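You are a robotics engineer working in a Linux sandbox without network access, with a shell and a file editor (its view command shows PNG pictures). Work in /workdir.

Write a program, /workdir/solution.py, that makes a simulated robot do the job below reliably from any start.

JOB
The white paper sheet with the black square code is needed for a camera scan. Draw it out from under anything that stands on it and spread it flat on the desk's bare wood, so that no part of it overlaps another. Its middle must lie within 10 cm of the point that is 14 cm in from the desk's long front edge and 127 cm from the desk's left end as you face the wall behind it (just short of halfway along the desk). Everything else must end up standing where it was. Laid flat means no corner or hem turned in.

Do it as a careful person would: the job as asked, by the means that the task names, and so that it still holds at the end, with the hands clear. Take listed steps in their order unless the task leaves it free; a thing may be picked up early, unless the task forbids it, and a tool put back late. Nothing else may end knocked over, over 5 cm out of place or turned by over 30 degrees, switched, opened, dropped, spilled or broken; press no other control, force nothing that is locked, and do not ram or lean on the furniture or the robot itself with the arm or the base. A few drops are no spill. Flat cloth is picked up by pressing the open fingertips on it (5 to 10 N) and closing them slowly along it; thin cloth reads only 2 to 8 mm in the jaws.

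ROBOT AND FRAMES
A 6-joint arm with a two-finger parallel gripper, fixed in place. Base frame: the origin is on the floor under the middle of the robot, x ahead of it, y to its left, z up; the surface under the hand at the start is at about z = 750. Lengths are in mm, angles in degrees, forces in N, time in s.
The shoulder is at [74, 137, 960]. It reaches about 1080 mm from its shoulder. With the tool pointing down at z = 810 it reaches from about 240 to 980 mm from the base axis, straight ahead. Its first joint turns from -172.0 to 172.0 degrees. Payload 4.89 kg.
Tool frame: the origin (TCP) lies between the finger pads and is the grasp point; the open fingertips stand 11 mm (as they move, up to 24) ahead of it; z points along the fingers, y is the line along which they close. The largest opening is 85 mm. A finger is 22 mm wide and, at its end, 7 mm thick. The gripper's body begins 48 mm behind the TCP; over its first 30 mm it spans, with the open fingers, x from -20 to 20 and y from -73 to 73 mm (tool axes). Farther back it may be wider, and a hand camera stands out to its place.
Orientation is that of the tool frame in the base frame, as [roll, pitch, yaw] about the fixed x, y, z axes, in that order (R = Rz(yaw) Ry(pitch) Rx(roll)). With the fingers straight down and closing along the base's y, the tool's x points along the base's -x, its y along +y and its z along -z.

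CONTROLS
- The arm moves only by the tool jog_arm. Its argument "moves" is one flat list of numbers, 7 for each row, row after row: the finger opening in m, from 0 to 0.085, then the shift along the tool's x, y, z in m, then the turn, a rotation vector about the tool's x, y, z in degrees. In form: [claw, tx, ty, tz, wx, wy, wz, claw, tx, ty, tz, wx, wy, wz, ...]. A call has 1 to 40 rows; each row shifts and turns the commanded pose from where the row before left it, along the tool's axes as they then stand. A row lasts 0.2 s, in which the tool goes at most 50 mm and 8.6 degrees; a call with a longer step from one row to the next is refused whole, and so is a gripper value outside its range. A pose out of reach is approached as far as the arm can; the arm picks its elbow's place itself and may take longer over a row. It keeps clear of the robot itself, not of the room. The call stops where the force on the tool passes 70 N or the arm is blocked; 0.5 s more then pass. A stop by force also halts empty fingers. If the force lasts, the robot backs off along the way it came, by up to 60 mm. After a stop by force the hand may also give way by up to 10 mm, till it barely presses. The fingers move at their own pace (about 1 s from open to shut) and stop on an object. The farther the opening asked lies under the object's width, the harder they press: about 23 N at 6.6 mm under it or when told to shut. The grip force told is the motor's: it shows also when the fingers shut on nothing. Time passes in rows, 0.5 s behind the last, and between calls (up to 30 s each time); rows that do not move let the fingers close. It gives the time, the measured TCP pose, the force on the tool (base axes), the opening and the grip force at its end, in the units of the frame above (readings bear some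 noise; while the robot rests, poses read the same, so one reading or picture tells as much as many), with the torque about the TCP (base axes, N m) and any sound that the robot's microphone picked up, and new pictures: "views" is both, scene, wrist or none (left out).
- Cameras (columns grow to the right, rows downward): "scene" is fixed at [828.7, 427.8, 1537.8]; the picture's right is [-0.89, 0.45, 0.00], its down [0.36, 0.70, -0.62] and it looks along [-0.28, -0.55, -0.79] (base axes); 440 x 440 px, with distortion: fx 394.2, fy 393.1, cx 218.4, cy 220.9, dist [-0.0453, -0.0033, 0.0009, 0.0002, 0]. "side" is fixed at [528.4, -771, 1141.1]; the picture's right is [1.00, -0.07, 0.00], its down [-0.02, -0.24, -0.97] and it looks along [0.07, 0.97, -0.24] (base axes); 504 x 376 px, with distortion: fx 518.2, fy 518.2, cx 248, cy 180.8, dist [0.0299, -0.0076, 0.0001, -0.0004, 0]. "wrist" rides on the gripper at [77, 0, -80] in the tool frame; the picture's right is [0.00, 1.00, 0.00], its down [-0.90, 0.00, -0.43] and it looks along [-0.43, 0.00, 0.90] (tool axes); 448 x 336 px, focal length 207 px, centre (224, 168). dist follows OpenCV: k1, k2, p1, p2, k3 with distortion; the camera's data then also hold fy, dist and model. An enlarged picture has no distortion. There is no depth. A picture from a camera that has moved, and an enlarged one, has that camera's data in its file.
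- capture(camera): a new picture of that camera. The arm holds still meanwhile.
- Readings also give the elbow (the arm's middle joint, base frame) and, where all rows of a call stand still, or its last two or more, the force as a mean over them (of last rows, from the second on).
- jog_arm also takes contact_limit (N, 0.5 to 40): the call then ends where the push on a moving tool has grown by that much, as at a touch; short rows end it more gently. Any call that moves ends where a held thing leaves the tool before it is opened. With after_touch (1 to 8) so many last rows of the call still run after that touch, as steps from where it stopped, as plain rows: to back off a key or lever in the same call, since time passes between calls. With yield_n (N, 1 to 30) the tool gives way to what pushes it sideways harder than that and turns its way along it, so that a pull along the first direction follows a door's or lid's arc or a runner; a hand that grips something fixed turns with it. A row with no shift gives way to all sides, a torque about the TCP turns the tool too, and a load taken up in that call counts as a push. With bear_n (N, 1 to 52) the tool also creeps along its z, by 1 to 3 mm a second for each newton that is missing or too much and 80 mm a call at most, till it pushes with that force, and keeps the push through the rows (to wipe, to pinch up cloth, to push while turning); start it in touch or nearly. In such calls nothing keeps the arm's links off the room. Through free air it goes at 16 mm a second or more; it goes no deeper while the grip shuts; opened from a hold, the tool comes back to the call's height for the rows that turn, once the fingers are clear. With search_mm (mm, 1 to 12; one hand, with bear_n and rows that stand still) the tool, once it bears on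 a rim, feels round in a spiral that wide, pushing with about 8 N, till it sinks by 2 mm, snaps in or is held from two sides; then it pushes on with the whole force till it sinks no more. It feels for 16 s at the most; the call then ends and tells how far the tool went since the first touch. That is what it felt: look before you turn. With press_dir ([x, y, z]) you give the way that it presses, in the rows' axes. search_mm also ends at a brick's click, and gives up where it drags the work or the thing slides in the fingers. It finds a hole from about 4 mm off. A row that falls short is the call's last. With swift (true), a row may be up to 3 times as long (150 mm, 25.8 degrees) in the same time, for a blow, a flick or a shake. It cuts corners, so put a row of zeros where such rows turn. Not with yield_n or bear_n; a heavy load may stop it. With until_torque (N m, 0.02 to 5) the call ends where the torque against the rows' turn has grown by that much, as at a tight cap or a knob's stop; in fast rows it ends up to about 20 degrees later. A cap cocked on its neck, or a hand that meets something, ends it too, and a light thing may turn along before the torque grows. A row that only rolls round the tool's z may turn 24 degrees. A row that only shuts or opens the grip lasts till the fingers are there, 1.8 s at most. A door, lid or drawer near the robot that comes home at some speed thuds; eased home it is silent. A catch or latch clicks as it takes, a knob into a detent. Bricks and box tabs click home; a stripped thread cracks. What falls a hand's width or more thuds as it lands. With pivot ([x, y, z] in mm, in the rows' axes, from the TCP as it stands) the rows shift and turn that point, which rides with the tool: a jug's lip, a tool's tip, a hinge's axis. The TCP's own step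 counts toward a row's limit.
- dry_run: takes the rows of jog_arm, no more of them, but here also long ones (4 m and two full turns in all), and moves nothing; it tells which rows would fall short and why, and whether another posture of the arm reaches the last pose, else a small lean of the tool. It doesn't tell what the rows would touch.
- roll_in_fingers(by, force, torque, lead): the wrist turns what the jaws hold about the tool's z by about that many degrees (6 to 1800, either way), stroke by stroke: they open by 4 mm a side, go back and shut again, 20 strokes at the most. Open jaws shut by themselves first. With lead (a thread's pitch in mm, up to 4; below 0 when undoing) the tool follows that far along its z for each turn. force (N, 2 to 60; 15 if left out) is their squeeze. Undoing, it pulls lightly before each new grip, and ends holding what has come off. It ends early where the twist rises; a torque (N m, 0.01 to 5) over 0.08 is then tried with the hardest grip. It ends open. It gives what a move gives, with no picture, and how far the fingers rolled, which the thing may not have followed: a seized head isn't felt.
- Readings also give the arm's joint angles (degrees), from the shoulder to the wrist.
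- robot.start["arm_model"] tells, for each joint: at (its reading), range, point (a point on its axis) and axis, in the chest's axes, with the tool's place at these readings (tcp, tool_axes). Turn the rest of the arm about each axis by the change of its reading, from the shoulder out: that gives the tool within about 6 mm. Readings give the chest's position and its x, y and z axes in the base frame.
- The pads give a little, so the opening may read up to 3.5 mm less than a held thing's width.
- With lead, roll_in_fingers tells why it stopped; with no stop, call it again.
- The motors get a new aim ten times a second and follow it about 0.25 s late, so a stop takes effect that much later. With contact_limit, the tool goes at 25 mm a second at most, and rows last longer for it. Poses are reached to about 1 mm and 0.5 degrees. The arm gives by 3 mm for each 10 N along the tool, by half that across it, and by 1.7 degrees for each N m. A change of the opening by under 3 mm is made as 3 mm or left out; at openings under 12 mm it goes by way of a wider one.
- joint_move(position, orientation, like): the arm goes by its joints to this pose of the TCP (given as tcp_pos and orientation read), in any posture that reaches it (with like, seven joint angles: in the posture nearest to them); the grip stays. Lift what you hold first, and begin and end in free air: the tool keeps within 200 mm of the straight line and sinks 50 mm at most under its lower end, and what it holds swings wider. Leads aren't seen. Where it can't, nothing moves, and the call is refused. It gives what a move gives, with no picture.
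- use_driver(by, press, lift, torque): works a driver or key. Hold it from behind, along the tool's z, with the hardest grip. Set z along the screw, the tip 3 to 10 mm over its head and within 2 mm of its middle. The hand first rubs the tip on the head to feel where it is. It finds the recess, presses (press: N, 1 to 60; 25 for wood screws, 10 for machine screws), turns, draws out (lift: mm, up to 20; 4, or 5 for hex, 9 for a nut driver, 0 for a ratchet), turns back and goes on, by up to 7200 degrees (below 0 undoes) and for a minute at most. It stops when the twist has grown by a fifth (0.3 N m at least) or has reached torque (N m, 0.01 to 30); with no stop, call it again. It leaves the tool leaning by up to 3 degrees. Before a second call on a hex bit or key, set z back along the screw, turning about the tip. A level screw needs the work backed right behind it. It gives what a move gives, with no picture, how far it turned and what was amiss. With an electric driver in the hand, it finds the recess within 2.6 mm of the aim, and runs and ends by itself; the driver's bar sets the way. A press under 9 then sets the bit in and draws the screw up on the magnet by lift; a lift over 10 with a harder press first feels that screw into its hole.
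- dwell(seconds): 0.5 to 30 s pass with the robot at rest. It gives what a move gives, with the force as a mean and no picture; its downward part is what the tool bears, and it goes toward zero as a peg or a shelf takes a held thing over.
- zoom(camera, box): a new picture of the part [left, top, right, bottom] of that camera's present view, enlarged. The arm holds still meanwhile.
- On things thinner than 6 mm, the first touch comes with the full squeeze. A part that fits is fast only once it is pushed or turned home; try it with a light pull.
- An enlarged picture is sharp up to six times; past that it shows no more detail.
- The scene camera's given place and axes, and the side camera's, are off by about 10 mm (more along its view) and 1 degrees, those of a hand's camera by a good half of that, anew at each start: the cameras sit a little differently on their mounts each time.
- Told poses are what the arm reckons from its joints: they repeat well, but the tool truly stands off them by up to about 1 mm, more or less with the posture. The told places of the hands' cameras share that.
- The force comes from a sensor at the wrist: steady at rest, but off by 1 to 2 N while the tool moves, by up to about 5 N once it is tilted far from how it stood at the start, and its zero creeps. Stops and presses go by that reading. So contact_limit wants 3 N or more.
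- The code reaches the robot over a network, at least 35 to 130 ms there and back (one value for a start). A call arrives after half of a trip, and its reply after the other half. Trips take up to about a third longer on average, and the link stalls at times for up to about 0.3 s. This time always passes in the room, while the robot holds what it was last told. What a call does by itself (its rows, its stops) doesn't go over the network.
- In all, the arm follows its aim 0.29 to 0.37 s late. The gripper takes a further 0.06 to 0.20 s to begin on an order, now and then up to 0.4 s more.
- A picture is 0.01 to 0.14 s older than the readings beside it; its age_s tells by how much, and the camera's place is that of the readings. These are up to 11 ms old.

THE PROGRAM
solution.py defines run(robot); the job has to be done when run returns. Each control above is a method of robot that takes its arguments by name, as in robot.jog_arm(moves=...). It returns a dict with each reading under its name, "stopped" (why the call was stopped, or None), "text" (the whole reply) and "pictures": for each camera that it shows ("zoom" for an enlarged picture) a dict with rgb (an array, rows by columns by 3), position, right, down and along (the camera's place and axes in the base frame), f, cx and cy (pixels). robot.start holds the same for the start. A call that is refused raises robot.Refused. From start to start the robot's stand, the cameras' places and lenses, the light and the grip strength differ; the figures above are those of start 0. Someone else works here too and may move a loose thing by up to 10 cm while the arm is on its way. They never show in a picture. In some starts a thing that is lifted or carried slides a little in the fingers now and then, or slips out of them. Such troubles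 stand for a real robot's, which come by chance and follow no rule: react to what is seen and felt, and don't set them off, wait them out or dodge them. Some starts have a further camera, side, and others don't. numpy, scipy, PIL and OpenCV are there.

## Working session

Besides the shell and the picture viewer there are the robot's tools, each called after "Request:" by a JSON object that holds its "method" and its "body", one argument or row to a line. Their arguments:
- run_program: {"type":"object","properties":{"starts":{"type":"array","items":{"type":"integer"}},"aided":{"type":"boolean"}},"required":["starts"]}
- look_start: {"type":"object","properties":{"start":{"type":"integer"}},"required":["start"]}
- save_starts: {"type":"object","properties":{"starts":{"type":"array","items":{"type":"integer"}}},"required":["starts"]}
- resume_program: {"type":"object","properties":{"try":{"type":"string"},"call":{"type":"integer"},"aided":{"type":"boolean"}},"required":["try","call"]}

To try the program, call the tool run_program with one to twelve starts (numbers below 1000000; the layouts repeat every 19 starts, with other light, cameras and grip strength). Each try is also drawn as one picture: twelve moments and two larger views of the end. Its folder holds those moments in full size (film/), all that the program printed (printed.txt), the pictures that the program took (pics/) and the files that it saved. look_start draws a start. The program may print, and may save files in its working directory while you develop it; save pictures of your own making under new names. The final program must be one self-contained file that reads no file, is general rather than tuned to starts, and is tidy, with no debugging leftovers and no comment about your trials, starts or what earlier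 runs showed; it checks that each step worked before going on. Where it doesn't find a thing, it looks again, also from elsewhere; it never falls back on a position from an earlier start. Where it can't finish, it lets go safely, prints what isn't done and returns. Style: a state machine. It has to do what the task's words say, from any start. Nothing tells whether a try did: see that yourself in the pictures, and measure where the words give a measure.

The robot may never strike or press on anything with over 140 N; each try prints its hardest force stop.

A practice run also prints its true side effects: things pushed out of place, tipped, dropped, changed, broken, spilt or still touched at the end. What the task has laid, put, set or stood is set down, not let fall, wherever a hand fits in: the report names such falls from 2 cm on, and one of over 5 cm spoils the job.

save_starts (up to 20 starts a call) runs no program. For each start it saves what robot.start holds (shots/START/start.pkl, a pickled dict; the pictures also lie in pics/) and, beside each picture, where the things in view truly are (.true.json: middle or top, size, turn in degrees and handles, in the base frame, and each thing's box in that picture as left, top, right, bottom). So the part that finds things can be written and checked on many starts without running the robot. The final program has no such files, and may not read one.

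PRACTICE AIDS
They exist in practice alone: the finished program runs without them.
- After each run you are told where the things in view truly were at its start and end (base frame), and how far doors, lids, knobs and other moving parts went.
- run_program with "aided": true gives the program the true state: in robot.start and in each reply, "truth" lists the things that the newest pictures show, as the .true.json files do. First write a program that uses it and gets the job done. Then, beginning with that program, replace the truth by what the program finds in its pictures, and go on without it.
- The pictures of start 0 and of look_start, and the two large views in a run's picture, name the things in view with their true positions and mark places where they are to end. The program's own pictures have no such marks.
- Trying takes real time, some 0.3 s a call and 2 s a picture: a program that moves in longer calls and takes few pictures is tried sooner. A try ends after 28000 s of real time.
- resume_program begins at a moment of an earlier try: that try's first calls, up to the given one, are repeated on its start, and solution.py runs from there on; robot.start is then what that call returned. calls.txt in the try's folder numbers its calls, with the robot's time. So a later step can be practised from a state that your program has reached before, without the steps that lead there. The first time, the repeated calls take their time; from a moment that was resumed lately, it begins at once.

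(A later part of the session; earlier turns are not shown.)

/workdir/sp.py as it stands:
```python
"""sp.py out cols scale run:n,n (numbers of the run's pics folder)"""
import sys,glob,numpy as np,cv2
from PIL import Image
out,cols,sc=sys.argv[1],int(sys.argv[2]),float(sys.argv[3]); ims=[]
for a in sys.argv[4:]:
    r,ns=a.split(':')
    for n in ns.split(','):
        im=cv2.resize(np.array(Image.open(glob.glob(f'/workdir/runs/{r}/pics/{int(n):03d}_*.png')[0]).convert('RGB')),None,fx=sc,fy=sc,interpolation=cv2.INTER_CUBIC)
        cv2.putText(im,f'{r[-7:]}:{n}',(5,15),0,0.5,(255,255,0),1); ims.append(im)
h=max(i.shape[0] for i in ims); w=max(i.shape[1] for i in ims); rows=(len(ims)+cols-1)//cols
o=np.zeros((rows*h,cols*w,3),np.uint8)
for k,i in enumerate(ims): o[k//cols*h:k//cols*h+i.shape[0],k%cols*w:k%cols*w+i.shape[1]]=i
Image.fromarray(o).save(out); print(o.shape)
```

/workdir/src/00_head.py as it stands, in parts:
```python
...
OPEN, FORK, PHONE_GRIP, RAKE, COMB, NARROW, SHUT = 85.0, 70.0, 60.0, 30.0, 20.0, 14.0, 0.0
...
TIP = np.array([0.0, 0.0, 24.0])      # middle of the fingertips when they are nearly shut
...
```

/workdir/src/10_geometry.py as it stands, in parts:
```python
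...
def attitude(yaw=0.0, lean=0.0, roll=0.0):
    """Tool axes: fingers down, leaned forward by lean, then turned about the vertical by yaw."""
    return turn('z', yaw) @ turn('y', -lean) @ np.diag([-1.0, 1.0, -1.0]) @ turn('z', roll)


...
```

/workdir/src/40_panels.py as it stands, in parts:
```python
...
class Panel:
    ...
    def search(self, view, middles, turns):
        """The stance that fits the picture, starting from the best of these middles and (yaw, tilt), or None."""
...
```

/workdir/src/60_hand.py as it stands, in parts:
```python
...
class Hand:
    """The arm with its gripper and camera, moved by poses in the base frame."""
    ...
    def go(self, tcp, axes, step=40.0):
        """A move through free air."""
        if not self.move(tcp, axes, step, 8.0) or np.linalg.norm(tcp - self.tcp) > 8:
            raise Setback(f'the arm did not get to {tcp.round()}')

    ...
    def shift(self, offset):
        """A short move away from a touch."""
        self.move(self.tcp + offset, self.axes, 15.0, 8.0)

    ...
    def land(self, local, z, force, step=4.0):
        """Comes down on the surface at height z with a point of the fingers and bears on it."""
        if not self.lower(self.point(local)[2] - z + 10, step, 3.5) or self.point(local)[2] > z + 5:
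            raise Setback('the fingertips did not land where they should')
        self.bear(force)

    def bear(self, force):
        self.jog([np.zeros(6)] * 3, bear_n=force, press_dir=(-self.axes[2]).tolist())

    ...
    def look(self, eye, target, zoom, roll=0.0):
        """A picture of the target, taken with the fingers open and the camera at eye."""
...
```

Request:
{"method": "run_program", "body": {
  "starts": [8388,9443,10496,11551,12604,13659]
}}

```text
start 8388: the program ran to its end; ended at 482 s after 291 calls; force stops 0; side effects: none; picture: runs/087_start8388/film.png
truly, at the start (base frame, mm): marker sheet middle [917.0, 63.0, 753.0], its own corners [[877.0, 240.0, 753.0], [763.0, -34.0, 753.0], [957.0, -115.0, 753.0], [1071.0, 160.0, 754.0]], 100% lying open; desk front strip top [600.0, -320.0, 750.0], turned -90.0 degrees
truly, at the end (base frame, mm): marker sheet middle [616.0, -15.0, 750.0], its own corners [[511.0, 133.0, 754.0], [511.0, -163.0, 750.0], [721.0, -163.0, 750.0], [720.0, 134.0, 750.0]], 100% lying open; desk front strip top [600.0, -320.0, 750.0], turned -90.0 degrees; lock nut middle [856.0, -106.0, 877.0], turned -90.0 degrees; aisle side propeller middle [850.0, -90.0, 870.0], turned -90.0 degrees; aisle side small motor middle [856.0, -106.0, 857.0], turned to -0.0 degrees (shut 0.0, open 360.0); phone middle [935.0, 33.0, 828.0], turned -93.0 degrees; inner whip aerial middle [969.0, 135.0, 874.0], turned to -0.2 degrees (shut 0.0, open 75.0); receiver power button middle [947.0, 114.0, 825.0], slid to -0.0 (shut 0.0, open 1.0); receiver search button middle [943.0, 114.0, 811.0], slid to -0.0 (shut 0.0, open 1.0); receiver band button middle [938.0, 114.0, 798.0], slid to -0.0 (shut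 0.0, open 1.0); receiver channel button middle [934.0, 114.0, 784.0], slid to -0.0 (shut 0.0, open 1.0); propeller nut middle [1034.0, 64.0, 911.0], turned -90.0 degrees; outer whip aerial middle [968.0, 211.0, 877.0], turned to -0.3 degrees (shut 0.0, open 75.0); receiver record button middle [930.0, 114.0, 770.0], slid to -0.0 (shut 0.0, open 1.0); cream flight battery middle [983.0, -90.0, 881.0], turned -90.0 degrees; inner heavy motor middle [1034.0, 64.0, 864.0], turned to -0.0 degrees (shut 0.0, open 360.0)
truly, parts that move: aisle side small motor turns from 0 (shut) to 360 (open) degrees: 0 at the start, 0 to 0 on the way, -0 at the end; battery strap turns from 0 (shut) to 150 (open) degrees: -0 at the start, -0 to -0 on the way, -0 at the end; inner whip aerial turns from 0 (shut) to 75 (open) degrees: -0 at the start, -0.2 to -0 on the way, -0.2 at the end; phone stand turns from 0 (shut) to 44 (open) degrees: 44 at the start, 43.6 to 44 on the way, 43.9 at the end; outer small motor turns from 0 (shut) to 360 (open) degrees: -0 at the start, -0 to -0 on the way, -0 at the end; inner heavy motor turns from 0 (shut) to 360 (open) degrees: -0 at the start, -0 to -0 on the way, -0 at the end; receiver power button slides from 0 (shut) to 1 (open) mm: -0 at the start, -0 to -0 on the way, -0 at the end; receiver search button slides from 0 (shut) to 1 (open) mm: -0 at the start, -0 to -0 on the way, -0 at the end
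Setback in laying the sheet flat in its place: the sheet does not lie open on bare wood.
Done: the sheet lies flat in its place and the other things are back where they were.

start 9443: the program ran to its end; ended at 470 s after 280 calls; force stops 0; side effects: none; picture: runs/087_start9443/film.png
truly, at the start (base frame, mm): marker sheet middle [917.0, 63.0, 753.0], its own corners [[877.0, 240.0, 753.0], [763.0, -34.0, 753.0], [957.0, -115.0, 753.0], [1071.0, 160.0, 754.0]], 100% lying open; desk front strip top [600.0, -320.0, 750.0], turned -90.0 degrees
truly, at the end (base frame, mm): marker sheet middle [612.0, -25.0, 750.0], its own corners [[508.0, 124.0, 750.0], [507.0, -173.0, 750.0], [717.0, -174.0, 750.0], [718.0, 123.0, 750.0]], 100% lying open; desk front strip top [600.0, -320.0, 750.0], turned -90.0 degrees; lock nut middle [856.0, -106.0, 877.0], turned -90.0 degrees; aisle side propeller middle [850.0, -90.0, 870.0], turned -90.0 degrees; aisle side small motor middle [856.0, -106.0, 857.0], turned to -0.0 degrees (shut 0.0, open 360.0); phone middle [941.0, 34.0, 829.0], turned -93.0 degrees; inner whip aerial middle [969.0, 135.0, 874.0], turned to -0.3 degrees (shut 0.0, open 75.0); receiver power button middle [947.0, 114.0, 825.0], slid to -0.0 (shut 0.0, open 1.0); receiver search button middle [943.0, 114.0, 811.0], slid to -0.0 (shut 0.0, open 1.0); receiver band button middle [939.0, 114.0, 798.0], slid to -0.0 (shut 0.0, open 1.0); propeller nut middle [1034.0, 64.0, 911.0], turned -90.0 degrees; receiver channel button middle [934.0, 114.0, 784.0], slid to -0.0 (shut 0.0, open 1.0); outer whip aerial middle [968.0, 211.0, 877.0], turned to -0.3 degrees (shut 0.0, open 75.0); receiver record button middle [930.0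, 114.0, 770.0], slid to -0.0 (shut 0.0, open 1.0); cream flight battery middle [984.0, -90.0, 881.0], turned -90.0 degrees; phone stand middle [977.0, 32.0, 785.0], turned to 43.8 degrees (shut 0.0, open 44.0)
truly, parts that move: aisle side small motor turns from 0 (shut) to 360 (open) degrees: 0 at the start, 0 to 0 on the way, -0 at the end; battery strap turns from 0 (shut) to 150 (open) degrees: -0 at the start, -0 to -0 on the way, -0 at the end; receiver power button slides from 0 (shut) to 1 (open) mm: -0 at the start, -0 to -0 on the way, -0 at the end; receiver search button slides from 0 (shut) to 1 (open) mm: -0 at the start, -0 to -0 on the way, -0 at the end; receiver band button slides from 0 (shut) to 1 (open) mm: -0 at the start, -0 to -0 on the way, -0 at the end; phone stand turns from 0 (shut) to 44 (open) degrees: 44 at the start, 43.6 to 44 on the way, 43.8 at the end; inner whip aerial turns from 0 (shut) to 75 (open) degrees: -0 at the start, -0.3 to -0 on the way, -0.3 at the end; receiver channel button slides from 0 (shut) to 1 (open) mm: -0 at the start, -0 to -0 on the way, -0 at the end
Done: the sheet lies flat in its place and the other things are back where they were.

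start 10496: the program ran to its end; ended at 588 s after 360 calls; force stops 0; side effects: none; picture: runs/087_start10496/film.png
truly, at the start (base frame, mm): marker sheet middle [917.0, 13.0, 753.0], its own corners [[877.0, 190.0, 753.0], [763.0, -84.0, 753.0], [957.0, -165.0, 753.0], [1071.0, 110.0, 754.0]], 100% lying open; desk front strip top [600.0, -370.0, 750.0], turned -90.0 degrees
truly, at the end (base frame, mm): marker sheet middle [610.0, -80.0, 751.0], its own corners [[504.0, 66.0, 751.0], [506.0, -230.0, 750.0], [716.0, -228.0, 750.0], [713.0, 69.0, 750.0]], 100% lying open; desk front strip top [600.0, -370.0, 750.0], turned -90.0 degrees; lock nut middle [856.0, -156.0, 877.0], turned -90.0 degrees; aisle side propeller middle [850.0, -140.0, 870.0], turned -90.0 degrees; aisle side small motor middle [856.0, -156.0, 857.0], turned to -0.0 degrees (shut 0.0, open 360.0); phone middle [936.0, -17.0, 828.0], turned -93.0 degrees; inner whip aerial middle [969.0, 82.0, 874.0], turned to -0.3 degrees (shut 0.0, open 75.0); receiver power button middle [947.0, 62.0, 825.0], slid to -0.0 (shut 0.0, open 1.0); receiver search button middle [943.0, 62.0, 811.0], slid to -0.0 (shut 0.0, open 1.0); receiver band button middle [939.0, 62.0, 798.0], slid to -0.0 (shut 0.0, open 1.0); receiver channel button middle [934.0, 62.0, 784.0], slid to -0.0 (shut 0.0, open 1.0); propeller nut middle [1034.0, 14.0, 911.0], turned -90.0 degrees; outer whip aerial middle [969.0, 159.0, 877.0], turned to -0.3 degrees (shut 0.0, open 75.0); receiver record button middle [930.0, 62.0, 770.0], slid to -0.0 (shut 0.0, open 1.0); phone stand middle [972.0, -19.0, 785.0], turned to 43.8 degrees (shut 0.0, open 44.0); cream flight battery middle [984.0, -140.0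, 881.0], turned -90.0 degrees
truly, parts that move: aisle side small motor turns from 0 (shut) to 360 (open) degrees: 0 at the start, 0 to 0 on the way, -0 at the end; battery strap turns from 0 (shut) to 150 (open) degrees: -0 at the start, -0 to -0 on the way, -0 at the end; outer small motor turns from 0 (shut) to 360 (open) degrees: -0 at the start, -0 to -0 on the way, -0 at the end; phone stand turns from 0 (shut) to 44 (open) degrees: 44 at the start, 43.8 to 44 on the way, 43.8 at the end; inner whip aerial turns from 0 (shut) to 75 (open) degrees: -0 at the start, -0.3 to -0 on the way, -0.3 at the end; receiver power button slides from 0 (shut) to 1 (open) mm: -0 at the start, -0 to -0 on the way, -0 at the end; receiver search button slides from 0 (shut) to 1 (open) mm: -0 at the start, -0 to -0 on the way, -0 at the end; receiver band button slides from 0 (shut) to 1 (open) mm: -0 at the start, -0 to -0 on the way, -0 at the end
The phone has slipped; taking a new hold.
The phone has slipped; taking a new hold.
Setback in laying the sheet flat in its place: the sheet does not lie open on bare wood.
Setback in laying the sheet flat in its place: the sheet does not lie open on bare wood.
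Setback in laying the sheet flat in its place: the sheet does not lie open on bare wood.
Setback in laying the sheet flat in its place: the sheet does not lie open on bare wood.
Setback in laying the sheet flat in its place: the sheet does not lie open on bare wood.
Setback in laying the sheet flat in its place: the sheet does not lie open on bare wood.
The phone has slipped; taking a new hold.
Not done: laying the sheet flat in its place (the sheet does not lie open on bare wood).

start 11551: the program ran to its end; ended at 532 s after 298 calls; force stops 0; side effects: none; picture: runs/087_start11551/film.png
truly, at the start (base frame, mm): marker sheet middle [917.0, 13.0, 753.0], its own corners [[877.0, 190.0, 753.0], [763.0, -84.0, 753.0], [957.0, -165.0, 753.0], [1071.0, 109.0, 754.0]], 100% lying open; desk front strip top [600.0, -370.0, 750.0], turned -90.0 degrees; propeller nut middle [659.0, 347.0, 907.0], turned -90.0 degrees; aisle side heavy motor middle [659.0, 347.0, 860.0], turned to -0.0 degrees (shut 0.0, open 360.0); usb stick middle [844.0, 244.0, 758.0], turned -4.0 degrees; outer whip aerial middle [961.0, 157.0, 877.0], turned to -0.0 degrees (shut 0.0, open 75.0); inner whip aerial middle [962.0, 81.0, 875.0], turned to -0.0 degrees (shut 0.0, open 75.0); receiver power button middle [940.0, 60.0, 825.0], slid to -0.0 (shut 0.0, open 1.0); receiver band button middle [931.0, 60.0, 798.0], slid to -0.0 (shut 0.0, open 1.0); video receiver middle [938.0, 122.0, 793.0], turned -89.0 degrees; phone middle [930.0, -26.0, 828.0], turned -93.0 degrees; lock nut middle [857.0, -156.0, 877.0], turned -90.0 degrees; aisle side propeller middle [851.0, -140.0, 870.0], turned -90.0 degrees; aisle side small motor middle [857.0, -156.0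, 857.0], turned to 0.0 degrees (shut 0.0, open 360.0); phone stand middle [965.0, -28.0, 784.0], turned to 44.0 degrees (shut 0.0, open 44.0); propeller nut middle [1035.0, 14.0, 911.0], turned -90.0 degrees
truly, at the end (base frame, mm): marker sheet middle [614.0, -80.0, 750.0], its own corners [[510.0, 69.0, 750.0], [509.0, -228.0, 750.0], [719.0, -229.0, 750.0], [720.0, 68.0, 750.0]], 100% lying open; desk front strip top [600.0, -370.0, 750.0], turned -90.0 degrees; lock nut middle [856.0, -156.0, 877.0], turned -90.0 degrees; aisle side propeller middle [850.0, -140.0, 870.0], turned -90.0 degrees; aisle side small motor middle [856.0, -156.0, 857.0], turned to -0.0 degrees (shut 0.0, open 360.0); phone middle [937.0, -16.0, 828.0], turned -92.0 degrees; inner whip aerial middle [961.0, 75.0, 874.0], turned to -0.4 degrees (shut 0.0, open 75.0); receiver power button middle [938.0, 56.0, 825.0], slid to -0.0 (shut 0.0, open 1.0); receiver search button middle [934.0, 56.0, 811.0], slid to -0.0 (shut 0.0, open 1.0); receiver band button middle [930.0, 56.0, 798.0], slid to -0.0 (shut 0.0, open 1.0); receiver channel button middle [925.0, 56.0, 784.0], slid to -0.0 (shut 0.0, open 1.0); outer whip aerial middle [964.0, 152.0, 877.0], turned to -0.4 degrees (shut 0.0, open 75.0); propeller nut middle [1034.0, 14.0, 911.0], turned -90.0 degrees; receiver record button middle [921.0, 56.0, 770.0], slid to -0.0 (shut 0.0, open 1.0); video receiver middle [939.0, 117.0, 793.0], turned -92.0 degrees; cream flight battery middle [984.0, -141.0, 881.0], turned -90.0 degrees
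truly, parts that move: aisle side heavy motor turns from 0 (shut) to 360 (open) degrees: -0 at the start, -0 to -0 on the way, 0 at the end; outer whip aerial turns from 0 (shut) to 75 (open) degrees: -0 at the start, -0.4 to -0 on the way, -0.4 at the end; inner whip aerial turns from 0 (shut) to 75 (open) degrees: -0 at the start, -0.4 to -0 on the way, -0.4 at the end; receiver power button slides from 0 (shut) to 1 (open) mm: -0 at the start, -0 to -0 on the way, -0 at the end; receiver band button slides from 0 (shut) to 1 (open) mm: -0 at the start, -0 to -0 on the way, -0 at the end; aisle side small motor turns from 0 (shut) to 360 (open) degrees: 0 at the start, 0 to 0 on the way, -0 at the end; phone stand turns from 0 (shut) to 44 (open) degrees: 44 at the start, 43.5 to 44 on the way, 44 at the end; battery strap turns from 0 (shut) to 150 (open) degrees: -0 at the start, -0 to -0 on the way, -0 at the end
Done: the sheet lies flat in its place and the other things are back where they were.

start 12604: the program ran to its end; ended at 471 s after 268 calls; force stops 0; side effects: none; picture: runs/087_start12604/film.png
truly, at the start (base frame, mm): marker sheet middle [917.0, -37.0, 753.0], its own corners [[877.0, 140.0, 753.0], [763.0, -134.0, 753.0], [957.0, -215.0, 753.0], [1071.0, 59.0, 754.0]], 100% lying open; desk front strip top [600.0, -420.0, 750.0], turned -90.0 degrees; aisle side propeller middle [851.0, -190.0, 870.0], turned -90.0 degrees; aisle side small motor middle [857.0, -206.0, 857.0], turned to 0.0 degrees (shut 0.0, open 360.0)
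truly, at the end (base frame, mm): marker sheet middle [615.0, -133.0, 750.0], its own corners [[509.0, 15.0, 750.0], [511.0, -282.0, 750.0], [721.0, -280.0, 750.0], [719.0, 17.0, 750.0]], 100% lying open; desk front strip top [600.0, -420.0, 750.0], turned -90.0 degrees; lock nut middle [856.0, -206.0, 877.0], turned -90.0 degrees; aisle side propeller middle [850.0, -190.0, 870.0], turned -90.0 degrees; aisle side small motor middle [856.0, -206.0, 857.0], turned to 0.0 degrees (shut 0.0, open 360.0); phone middle [938.0, -68.0, 828.0], turned -93.0 degrees; inner whip aerial middle [963.0, 31.0, 874.0], turned to -0.3 degrees (shut 0.0, open 75.0); receiver power button middle [939.0, 13.0, 825.0], slid to -0.0 (shut 0.0, open 1.0); receiver search button middle [935.0, 13.0, 811.0], slid to -0.0 (shut 0.0, open 1.0); receiver band button middle [931.0, 13.0, 798.0], slid to -0.0 (shut 0.0, open 1.0); receiver channel button middle [927.0, 13.0, 784.0], slid to -0.0 (shut 0.0, open 1.0); propeller nut middle [1034.0, -36.0, 911.0], turned -90.0 degrees; receiver record button middle [923.0, 13.0, 770.0], slid to -0.0 (shut 0.0, open 1.0); outer whip aerial middle [967.0, 108.0, 877.0], turned to -0.3 degrees (shut 0.0, open 75.0); cream flight battery middle [984.0, -191.0, 881.0], turned -90.0 degrees; phone stand middle [973.0, -70.0, 784.0], turned to 43.6 degrees (shut 0.0, open 44.0)
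truly, parts that move: aisle side small motor turns from 0 (shut) to 360 (open) degrees: 0 at the start, 0 to 0 on the way, 0 at the end; battery strap turns from 0 (shut) to 150 (open) degrees: -0 at the start, -0 to -0 on the way, -0 at the end; inner whip aerial turns from 0 (shut) to 75 (open) degrees: -0 at the start, -0.3 to -0 on the way, -0.3 at the end; phone stand turns from 0 (shut) to 44 (open) degrees: 44 at the start, 43.5 to 44 on the way, 43.6 at the end; outer small motor turns from 0 (shut) to 360 (open) degrees: -0 at the start, -0 to -0 on the way, 0 at the end; receiver power button slides from 0 (shut) to 1 (open) mm: -0 at the start, -0 to -0 on the way, -0 at the end; receiver search button slides from 0 (shut) to 1 (open) mm: -0 at the start, -0 to -0 on the way, -0 at the end; receiver band button slides from 0 (shut) to 1 (open) mm: -0 at the start, -0 to -0 on the way, -0 at the end
Done: the sheet lies flat in its place and the other things are back where they were.

start 13659: the program ran to its end; ended at 540 s after 334 calls; force stops 0; side effects: none; picture: runs/087_start13659/film.png
truly, at the start (base frame, mm): marker sheet middle [917.0, 13.0, 753.0], its own corners [[877.0, 190.0, 753.0], [763.0, -84.0, 753.0], [957.0, -165.0, 753.0], [1071.0, 109.0, 754.0]], 100% lying open; desk front strip top [600.0, -370.0, 750.0], turned -90.0 degrees; propeller nut middle [659.0, 347.0, 907.0], turned -90.0 degrees; aisle side heavy motor middle [659.0, 347.0, 860.0], turned to -0.0 degrees (shut 0.0, open 360.0); usb stick middle [844.0, 244.0, 758.0], turned -4.0 degrees; outer whip aerial middle [961.0, 157.0, 877.0], turned to -0.0 degrees (shut 0.0, open 75.0); inner whip aerial middle [962.0, 81.0, 875.0],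 turned to -0.0 degrees (shut 0.0, open 75.0); lock nut middle [857.0, -156.0, 877.0], turned -90.0 degrees
truly, at the end (base frame, mm): marker sheet middle [617.0, -77.0, 750.0], its own corners [[509.0, 69.0, 750.0], [515.0, -228.0, 750.0], [725.0, -224.0, 750.0], [719.0, 73.0, 750.0]], 100% lying open; lock nut middle [856.0, -156.0, 877.0], turned -90.0 degrees; aisle side propeller middle [850.0, -140.0, 870.0], turned -90.0 degrees; aisle side small motor middle [856.0, -156.0, 857.0], turned to -0.0 degrees (shut 0.0, open 360.0); phone middle [938.0, -15.0, 828.0], turned -92.0 degrees; inner whip aerial middle [961.0, 82.0, 874.0], turned to -0.3 degrees (shut 0.0, open 75.0); receiver power button middle [938.0, 63.0, 825.0], slid to -0.0 (shut 0.0, open 1.0); receiver search button middle [933.0, 63.0, 811.0], slid to -0.0 (shut 0.0, open 1.0); receiver band button middle [929.0, 63.0, 798.0], slid to -0.0 (shut 0.0, open 1.0); receiver channel button middle [925.0, 64.0, 784.0], slid to -0.0 (shut 0.0, open 1.0); propeller nut middle [1034.0, 14.0, 911.0], turned -90.0 degrees; receiver record button middle [921.0, 64.0, 770.0], slid to -0.0 (shut 0.0, open 1.0); outer whip aerial middle [966.0, 158.0, 877.0], turned to -0.3 degrees (shut 0.0, open 75.0); cream flight battery middle [984.0, -141.0, 881.0], turned -90.0 degrees; phone stand middle [973.0, -17.0, 784.0], turned to 43.8 degrees (shut 0.0, open 44.0); video receiver middle [941.0, 125.0, 793.0], turned -93.0 degrees
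truly, parts that move: aisle side heavy motor turns from 0 (shut) to 360 (open) degrees: -0 at the start, -0 to -0 on the way, 0 at the end; outer whip aerial turns from 0 (shut) to 75 (open) degrees: -0 at the start, -0.3 to -0 on the way, -0.3 at the end; inner whip aerial turns from 0 (shut) to 75 (open) degrees: -0 at the start, -0.3 to -0 on the way, -0.3 at the end; aisle side small motor turns from 0 (shut) to 360 (open) degrees: 0 at the start, 0 to 0 on the way, -0 at the end; battery strap turns from 0 (shut) to 150 (open) degrees: -0 at the start, -0 to -0 on the way, -0 at the end; phone stand turns from 0 (shut) to 44 (open) degrees: 44 at the start, 43.8 to 44 on the way, 43.8 at the end; outer small motor turns from 0 (shut) to 360 (open) degrees: -0 at the start, -0 to -0 on the way, -0 at the end; receiver power button slides from 0 (shut) to 1 (open) mm: -0 at the start, -0 to -0 on the way, -0 at the end
The phone has slipped; taking a new hold.
The phone has slipped; taking a new hold.
The phone has slipped; taking a new hold.
Done: the sheet lies flat in its place and the other things are back where they were.
```

```bash
cd /workdir && sed -n '/def lies_open/,/^$/p' src/30_sheet.py; python - <<'P'
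import glob,cv2,numpy as np
for r in ('087_start8388','087_start10496'):
    print(r,[f.split('/')[-1][:5] for f in sorted(glob.glob(f'runs/{r}/pics/*.png'))][-34:], sorted(glob.glob(f'runs/{r}/film/*'))[-3:])
P
```

```text
    def lies_open(view, pose, wood, z):
        """Whether the view shows paper right into all four corners, and bare wood all around."""
        inner, outer = (at_height(place(pose, outline(*(SHEET_HALF + grow), 3.0)[0]), z) for grow in (-5, 8))
        white = whiteness(view.sample(inner))
        return (white > np.median(white) - 0.5).all() and is_wood(view, outer, wood).mean() > 0.9

087_start8388 ['218_z', '228_z', '231_z', '243_z', '245_z', '247_z', '249_z', '260_z', '262_z', '273_z', '275_z', '277_z', '279_z', '281_z', '286_z', '288_z', '291_w', '293_w', '295_w', '297_w', '299_w', '302_w', '304_w', '306_w', '308_w', '310_w', '312_w', '315_w', '321_z', '325_z', '327_z', '329_z', '331_z', '333_z'] ['runs/087_start8388/film/09_313s.png', 'runs/087_start8388/film/10_391s.png', 'runs/087_start8388/film/11_482s.png']
087_start10496 ['321_z', '323_z', '325_z', '327_z', '329_z', '331_z', '334_z', '336_z', '338_z', '340_z', '344_z', '346_z', '349_w', '351_w', '355_w', '360_z', '362_z', '364_z', '367_w', '369_w', '371_w', '374_w', '376_w', '378_w', '380_w', '382_w', '384_w', '386_w', '388_w', '392_w', '397_z', '401_z', '403_z', '405_z'] ['runs/087_start10496/film/09_390s.png', 'runs/087_start10496/film/10_484s.png', 'runs/087_start10496/film/11_588s.png']
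```

```bash
cd /workdir && python sp.py pics/w.png 2 1.3 087_start8388:275,281 087_start10496:321,338
```

```text
(874, 1164, 3)
```

View /workdir/pics/w.png

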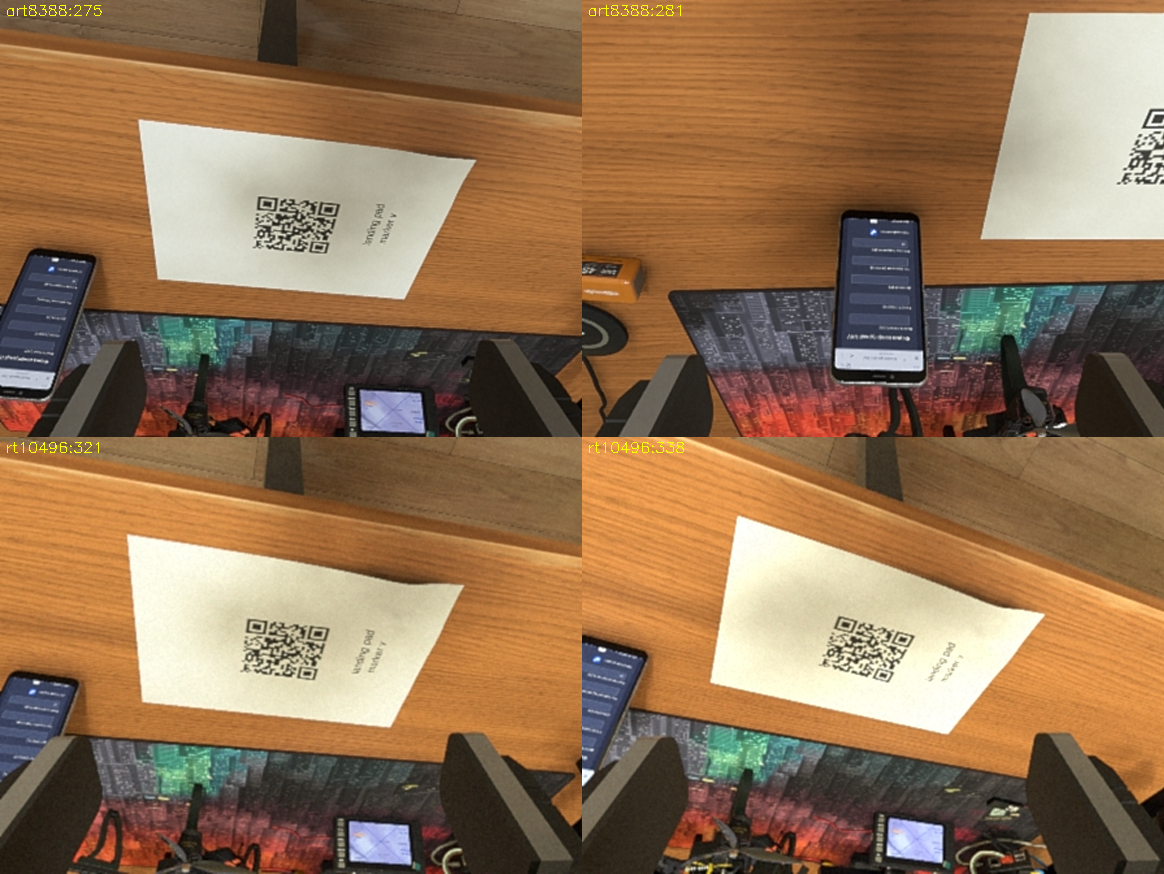

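```bash
cd /workdir && ls runs/087_start10496/pics | grep zoom.png | cut -c1-3 | tr '\n' ' '; echo; ls runs/087_start8388/pics | grep zoom.png | cut -c1-3 | tr '\n' ' '; echo; for r in runs/06[678]_* runs/076_* runs/08[56]_*; do [ -f $r/log.txt ] && echo ${r#runs/0} $(awk '/=== call/{s=$4} match($0,/sheet\([^)]*\)/){t=substr($0,RSTART,RLENGTH); split(t,a," "); if (s=="FIND_WIRES") w=a[2]; l=a[2]" "a[3]} END{print w, l}' $r/log.txt | sed 's/top//g; s/c0=//; s/)//'); done | tr '\n' ';'
```

```text
006 011 013 016 018 023 026 028 031 033 035 041 043 061 063 066 094 096 099 128 133 151 161 163 165 176 184 192 199 207 213 215 217 219 237 239 242 244 259 261 271 273 285 287 289 291 302 304 315 317 319 321 323 325 327 329 331 334 336 338 340 344 346 360 362 364 397 401 403 405 
006 011 013 016 018 023 026 028 030 033 035 041 043 081 087 105 116 118 120 131 139 147 155 163 169 171 173 175 194 196 198 201 216 218 228 231 243 245 247 249 260 262 273 275 277 279 281 286 288 321 325 327 329 331 333 
66_start20 754 813 754;66_start21 754 797 753;66_start22 754 754 753;66_start23 754 754 753;66_start24 754 754 752;66_start25 755 782 755;67_start26 755 755 755;67_start27 754 754 754;67_start28 754 754 754;67_start29 754 754 753;67_start30 754 754 754;67_start31 754 754 753;68_start32 754 754 753;68_start33 754 754 752;68_start34 754 754 753;68_start35 755 755 751;68_start36 754 754 753;68_start37 754 754 753;76_start18386 754 754 753;76_start241 754 754 754;76_start38 754 754 753;76_start39 754 754 753;76_start40 755 755 755;76_start41 754 754 753;85_start18386 755 755 755;85_start241 754 754 754;85_start30 754 754 752;85_start35 754 754 752;85_start42 754 754 753;85_start43 754 754 753;86_start18386 754 754 752;86_start241 761 761 754;86_start32 754 754 750;86_start44 754 754 751;86_start45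 754 754 753;86_start46 754 754 753;
```

```bash
cd /workdir && python - <<'P'
import cv2,numpy as np,json
ims=[]
for r,ns in (('087_start10496',(99,128,133,161,244,261,289,304)),):
    for n in ns:
        im=cv2.imread(f'runs/{r}/pics/{n:03d}_zoom.png')
        im=cv2.resize(im,None,fx=0.72,fy=0.72,interpolation=cv2.INTER_AREA); cv2.putText(im,str(n),(5,15),0,0.5,(0,255,255),1); ims.append(cv2.resize(im,(322,242)))
cv2.imwrite('pics/w.png',np.vstack([np.hstack(ims[:4]),np.hstack(ims[4:])]))
P
sed -n '/=== call .* DRAW_SHEET/,/FIND_WIRES$/p' runs/086_start241/log.txt | sed -E 's/(black|red j|usb s|big|small|phone)\([^)]*\)//g; s/ \{.sheet.*//; s/  +/ /g; s/\.0\b//g; s/stopped in row.*aske//' | cut -c1-190 | grep -v "^ *->" | sed -n 7,24p
```

```text
 72 121.4 jog [803.1, 75.8, 812.8] [-179.7, 38.1, -179.5] F [-3.1, 1.1, 2.4] op 29.6 0.1 
 73 123.2 jog [892.9, 80.6, 796.3] [179.6, 38, -179.9] F [-3.5, 1.1, 1.6] op 29.6 0.1 
 74 125.2 jog [892.6, 81.1, 779.3] [179.7, 38.1, -179.8] F [-2.5, 0.9, 3.5] op 30 0 {'contact_limit': 3.5}  sheet(917,-37,-22.6 top754 c0=753) video(939,72,793 y1 t73) 
 75 126.5 jog [892.7, 81.1, 779.1] [179.8, 38.3, -179.8] F [-3.1, 1.3, 7.5] op 30 0.2 {'bear_n': 7} sheet(917,-37,-22.6 top754 c0=753) video(939,72,793 y1 t73) 
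 76 127.9 jog [892.8, 81.2, 778.1] [179.9, 38.2, -179.6] F [-3.8, 1.1, 12] op 34.4 0.7 {'bear_n': 13} sheet(917,-37,-22.6 top754 c0=753) video(939,72,793 y1 t73) 
 77 131 jog [875.9, 81.3, 777.3] [-179.9, 39.9, 179.8] F [9.1, 0.5, 22.2] op 37.4 0.1 {'bear_n': 22} sheet(904,-38,-21.6 top761 c0=760) video(924,72,793 y2 t73) 
 78 133.9 jog [844.6, 86.5, 777.6] [-179.4, 38.2, -178.9] F [9.6, -1.2, 21.4] op 37.4 0.7 {'bear_n': 22} sheet(873,-34,-20.6 top761 c0=760) video(892,76,793 y3 t73) 
 79 135.9 jog [828.3, 87.9, 777.7] [179.9, 37.6, -172] F [8.4, -0.3, 22] op 37.4 0.4 {'bear_n': 22} sheet(870,-29,-14.9 top759 c0=759) video(877,82,793 y8 t73) 
 80 138.4 jog [802.7, 88.2, 777.8] [179.9, 38.1, -171.5] F [8.9, 0.9, 22.4] op 37.4 0.4 {'bear_n': 22} sheet(846,-28,-13.9 top758 c0=758) video(851,84,793 y9 t73) 
 81 140.8 jog [778.5, 87.5, 777.7] [179.8, 38, -172.9] F [9.2, 1.6, 23.2] op 37.4 0.3 {'bear_n': 22} sheet(819,-30,-15.3 top758 c0=758) video(827,82,793 y8 t73) 
 82 142.2 jog [774.6, 87.3, 796.9] [178.8, 36.2, -173.9] F [-3, 1.5, 1.9] op 36.3 0.2 
 83 143.9 jog [685.5, -12.4, 902.7] [179.9, 38.1, -179.8] F [-3.2, 1.3, 1.3] op 36.3 0.1 
=== call 83 DRAW_SHEET
 84 145.7 jog [595.7, -59, 1030.5] [179.9, 17.1, -172.2] F [-1.3, 0.3, 0.9] op 85.1 0 
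 85 zoom sheet(815,-30,-15.7 top761 c0=754) video(824,81,793 y8 t73) 
 86 147.6 jog [712, 0, 911.9] [-179.8, -0.3, -175.3] F [-0.6, 0.3, 0.4] op 0 19.1 
 87 149.8 jog [741.6, 9.5, 794] [-179.8, 0, -175.8] F [-0.4, 0.3, 1.4] op 0 19.8 
 88 151.9 jog [741.8, 9.4, 774.8] [-179.8, 0, -175.8] F [-0.4, 0.3, 1.3] op 0 19.8 {'contact_limit': 3.5}  sheet(815,-30,-15.7 top759 c0=754) video(824,81,793 y8 t73) 
```

View /workdir/pics/w.png

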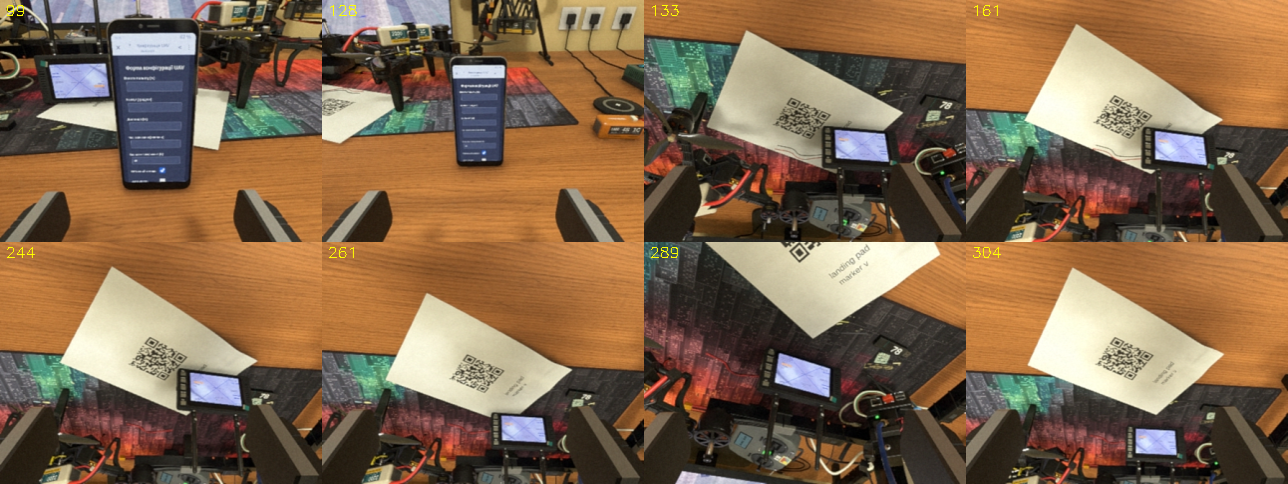

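```bash
cd /workdir && cat > tk.py <<'P'
import sys,re
for run in sys.argv[1:]:
    on=False; out=[]
    for l in open(f'/workdir/runs/{run}/log.txt'):
        if l.startswith('==='):
            if out: break
            on='DRAW_SHEET' in l
        m=re.match(r'\s*(\d+) \S+ jog \[(.*?)\] \[(.*?)\] F \[(.*?)\] op (\S+) (\S+)',l)
        if on and m and 'bear_n' in l:
            s=re.search(r'sheet\(\S+ top(\d+)',l); o=m[3].split(', '); f=m[4].split(', ')
            out.append('%s/%.0f l%.0f ^%s'%(m[5],float(f[2]),float(o[1]),s and int(s[1])-754))
    print(run[1:].replace('_start',':').ljust(9),*out[:4],sep='  ')
P
python tk.py $(cd runs; ls -d 066_* 067_* 068_* 076_* 085_* 086_*)
```

```text
66:20      30.4/7 l38 ^0  34.0/12 l38 ^0  37.6/21 l40 ^10  37.6/21 l38 ^9
66:21      30.8/8 l38 ^0  34.0/12 l38 ^0  37.5/22 l40 ^4  37.5/22 l38 ^17
66:22      29.6/7 l38 ^0  34.8/12 l39 ^0  35.2/21 l40 ^7  35.6/22 l38 ^3
66:23      30.4/6 l38 ^0  34.0/12 l39 ^0  37.6/21 l39 ^4  37.6/21 l38 ^16
66:24      30.0/8 l39 ^0  34.0/12 l39 ^0  37.9/23 l40 ^5  38.4/20 l38 ^8
66:25      30.0/7 l38 ^0  33.9/12 l39 ^0  37.4/21 l39 ^8  37.4/22 l38 ^2
67:26      29.9/6 l38 ^0  33.2/13 l38 ^0  34.1/22 l40 ^8  34.3/22 l38 ^3
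67:27      30.1/6 l38 ^0  34.3/12 l39 ^0  37.1/22 l39 ^4  37.4/22 l38 ^5
67:28      30.7/8 l38 ^0  34.4/12 l39 ^0  37.5/22 l40 ^3  38.1/21 l38 ^18
67:29      30.5/8 l38 ^1  34.5/13 l39 ^1  37.2/21 l39 ^6  37.5/21 l38 ^1
67:30      30.3/6 l38 ^0  33.7/12 l38 ^0  36.7/21 l40 ^5  37.1/21 l38 ^1
67:31      30.4/7 l38 ^0  34.0/12 l38 ^1  37.5/22 l40 ^5  38.0/20 l38 ^4
68:32      29.9/6 l38 ^0  34.5/12 l38 ^0  37.3/22 l40 ^7  37.5/21 l38 ^3
68:33      29.6/7 l38 ^0  33.1/14 l39 ^0  36.8/22 l40 ^4  36.8/20 l37 ^12
68:34      30.1/6 l38 ^0  33.7/13 l38 ^0  37.3/20 l40 ^5  37.6/20 l37 ^9
68:35      30.0/8 l38 ^1  33.9/13 l38 ^0  34.7/22 l40 ^7  35.3/20 l38 ^4
68:36      30.4/6 l38 ^0  34.1/13 l38 ^0  37.6/23 l40 ^5  38.1/20 l37 ^16
68:37      30.4/7 l38 ^0  33.9/13 l38 ^0  37.6/23 l40 ^8  37.6/20 l38 ^1
76:18386   30.4/8 l38 ^0  34.0/13 l39 ^0  37.6/20 l39 ^8  37.6/22 l38 ^3
76:241     30.0/8 l38 ^0  34.4/12 l38 ^0  37.4/22 l40 ^6  37.7/22 l38 ^2
76:38      29.6/8 l38 ^0  34.3/12 l39 ^1  38.1/21 l40 ^3  38.4/21 l38 ^5
76:39      30.4/7 l38 ^0  33.9/12 l38 ^0  37.8/22 l40 ^6  37.8/22 l38 ^7
76:40      29.6/7 l38 ^1  34.8/12 l39 ^1  34.0/21 l40 ^6  34.4/19 l37 ^3
76:41      29.5/8 l38 ^0  33.8/13 l38 ^0  38.2/21 l40 ^7  38.2/21 l38 ^2
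85:18386   30.0/7 l39 ^0  33.6/12 l39 ^0  37.2/22 l40 ^7  37.2/20 l38 ^4
85:241     30.0/8 l38 ^0  34.4/12 l39 ^0  37.7/21 l40 ^6  38.1/22 l38 ^1
85:30      30.3/7 l38 ^0  33.7/12 l38 ^0  34.0/23 l40 ^4  34.0/21 l37 ^10
85:35      30.8/8 l38 ^0  34.4/13 l38 ^0  36.7/22 l40 ^4  36.7/22 l38 ^14
85:42      29.4/6 l38 ^0  33.9/12 l39 ^-1  37.8/20 l40 ^5  38.1/22 l38 ^3
85:43      30.0/7 l38 ^0  34.3/13 l39 ^2  37.7/22 l40 ^6  37.9/22 l37 ^2
86:18386   30.0/7 l38 ^0  34.4/12 l39 ^5  34.4/22 l40 ^5  34.4/20 l38 ^14
86:241     30.0/8 l38 ^0  34.4/12 l38 ^0  37.4/22 l40 ^7  37.4/21 l38 ^7
86:32      30.8/7 l38 ^3  34.0/12 l38 ^0  37.5/21 l40 ^7  38.0/21 l38 ^3
86:44      30.5/7 l38 ^0  34.4/12 l38 ^0  37.5/22 l40 ^5  38.1/22 l37 ^2
86:45      29.9/8 l38 ^0  32.0/14 l38 ^1  37.5/22 l40 ^4  38.0/22 l38 ^15
86:46      30.0/9 l38 ^0  34.0/12 l38 ^0  37.2/23 l40 ^5  37.2/21 l37 ^1
```

```bash
cd /workdir && for r in $(cd runs; ls -d 066_* 067_* 068_* 076_* 085_* 086_*); do echo -n "${r:1:2}:${r#*start} "; awk '/=== call/{s=$4; if (n) exit} s=="DRAW_SHEET" && /bear_n/ {n++; match($0,/c0=[0-9]+/); printf "%d ", substr($0,RSTART+3,RLENGTH-3)-753}' runs/$r/log.txt; echo -n "; "; done | fold -w 200; echo; ls runs/086_start241/pics | grep png | sed -n 38,56p | tr '\n' ' '; ls runs/086_start241/film
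```

```text
66:20 0 0 6 3 2 1 1 ; 66:21 0 0 3 3 4 3 0 ; 66:22 0 1 6 4 5 1 0 ; 66:23 0 0 3 3 5 4 0 ; 66:24 0 0 4 2 3 0 0 ; 66:25 0 0 6 3 2 1 1 ; 67:26 0 0 7 4 4 2 1 ; 67:27 0 0 3 3 4 3 1 ; 67:28 0 0 3 3 4 0 0 ; 67
:29 0 0 5 2 5 2 0 ; 67:30 0 0 4 2 5 2 1 ; 67:31 0 1 4 0 3 3 0 ; 68:32 0 0 6 4 4 3 0 ; 68:33 0 0 3 4 4 3 0 ; 68:34 0 1 4 1 4 3 0 ; 68:35 2 0 7 5 5 4 2 ; 68:36 0 0 3 1 3 2 0 ; 68:37 0 0 6 2 3 0 0 ; 76:1
8386 0 1 7 4 2 1 1 ; 76:241 0 0 5 3 4 1 0 ; 76:38 0 2 3 1 5 2 0 ; 76:39 0 1 5 3 5 0 0 ; 76:40 1 2 4 4 5 3 1 ; 76:41 0 0 6 3 3 2 2 ; 85:18386 0 0 6 5 6 3 1 ; 85:241 0 0 4 2 4 0 0 ; 85:30 0 0 2 2 5 3 1 
; 85:35 0 0 3 2 4 0 1 ; 85:42 0 0 3 4 5 3 0 ; 85:43 0 0 5 3 4 2 0 ; 86:18386 0 2 3 3 5 3 0 ; 86:241 0 0 7 7 6 5 5 ; 86:32 2 0 6 4 0 0 -1 ; 86:44 0 0 4 3 5 1 0 ; 86:45 0 1 3 0 4 2 1 ; 86:46 0 0 4 2 5 2
 0 ; 
069_wrist.png 070_wrist.png 071_wrist.png 072_wrist.png 074_wrist.png 075_wrist.png 081_zoom.png 086_zoom.png 091_wrist.png 092_wrist.png 093_wrist.png 094_wrist.png 096_wrist.png 097_wrist.png 098_wrist.png 100_wrist.png 104_zoom.png 108_wrist.png 109_wrist.png 00_0s.png
01_21s.png
02_42s.png
03_63s.png
04_86s.png
05_107s.png
06_123s.png
07_146s.png
08_179s.png
09_214s.png
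10_255s.png
11_297s.png
```

```bash
cd /workdir && python - <<'P'
import cv2,numpy as np
ims=[]
for n in (93,94,96,100):
    im=cv2.imread(f'runs/086_start241/pics/{n:03d}_wrist.png')[100:260,130:350]
    im=cv2.resize(im,None,fx=2.6,fy=2.6,interpolation=cv2.INTER_CUBIC); cv2.putText(im,str(n),(5,15),0,0.5,(0,255,255),1); ims.append(im)
cv2.imwrite('pics/w.png',np.vstack([np.hstack(ims[:2]),np.hstack(ims[2:])]))
P
```

```text
(no output)
```

View /workdir/pics/w.png

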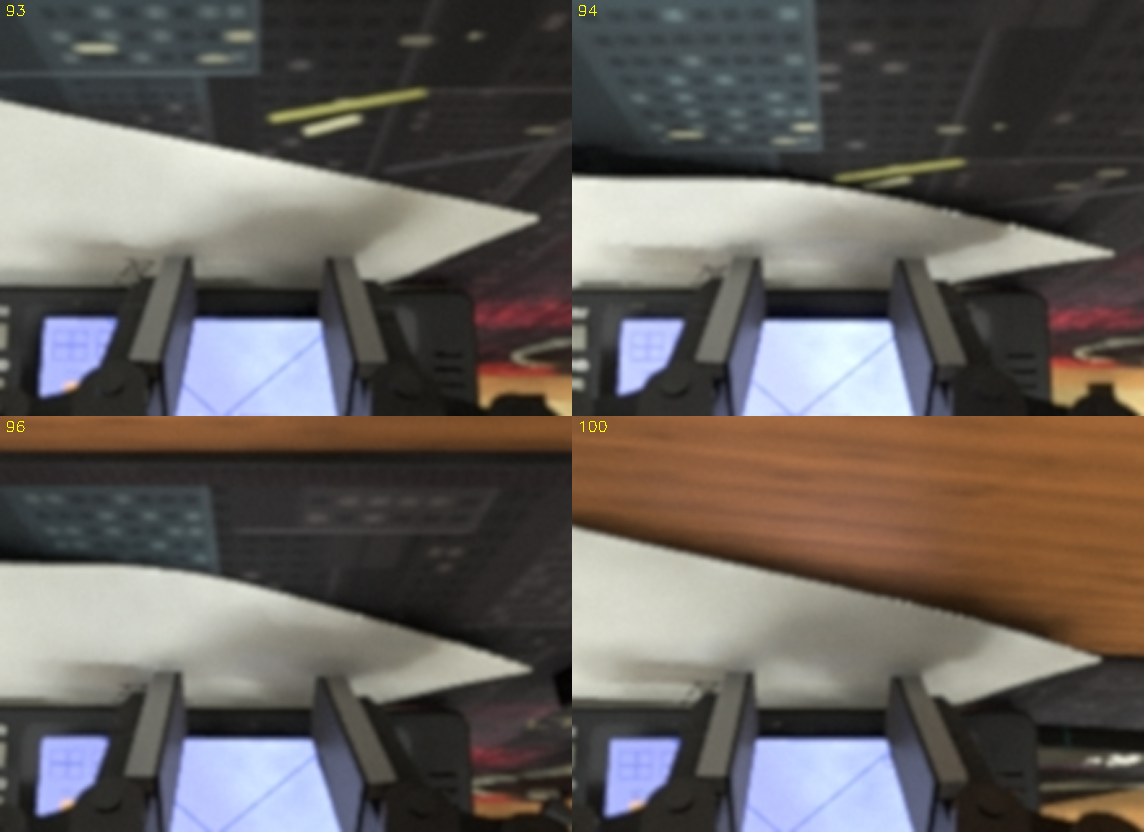

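```bash
cd /workdir && awk '{printf "%s", substr($4,1,1)}' runs/087_start10496/calls.txt | cut -c240-320; awk '$4=="zoom" && $1>255 && $1<300 {printf "%s ", $1}' runs/087_start10496/calls.txt; cat src/00_head.py src/10_geometry.py src/20_view.py src/60_hand.py > e4head.py; cat >> e4head.py <<'P'

def state(tag, hand):
    r = hand.robot.capture(camera='wrist')
    for t in r['truth']:
        if t['name'] == 'marker sheet': print(tag, 'top', t['top_z'], t['own_corners'][:2], t.get('lies_open'), hand.tcp.round(1), hand.upward_force)
def begin(robot):
    robot.start = robot.jog_arm(moves=[0.085, 0, 0, 0, 0, 0, 0], views='wrist')
    return Hand(robot)
P
cat e4head.py - > solution.py <<'P'
def run(robot):
    hand = begin(robot); state('first', hand)
    hand.claw = SHUT
    for x, y, force in ((518, 10, 12), (518, 25, 20), (518, -5, 20), (540, 10, 20), (540, 25, 20)):
        hand.go(np.array([x, y, 830.0]), attitude(0))
        hand.go(np.array([x, y, 795.0]), attitude(0), step=20)
        hand.land(TIP, 750, force)
        hand.bear(force); state('down', hand)
        hand.shift([0, 0, 50]); state('up', hand)
    hand.look(np.array([310, -120, 1080.0]), np.array([610, -80, 750.0]), 1.5)
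P
```

```text
jjjjjjzjzjzjzjjjjjjjjjzjzjjjjjjjjjzjzjzjzjzjzjzjzjzjzjzjzjzjjjzjzjjcjcjjcjjjjzjzj
262 264 274 276 278 280 282 284 286 288 290 292 294 296 298 
```

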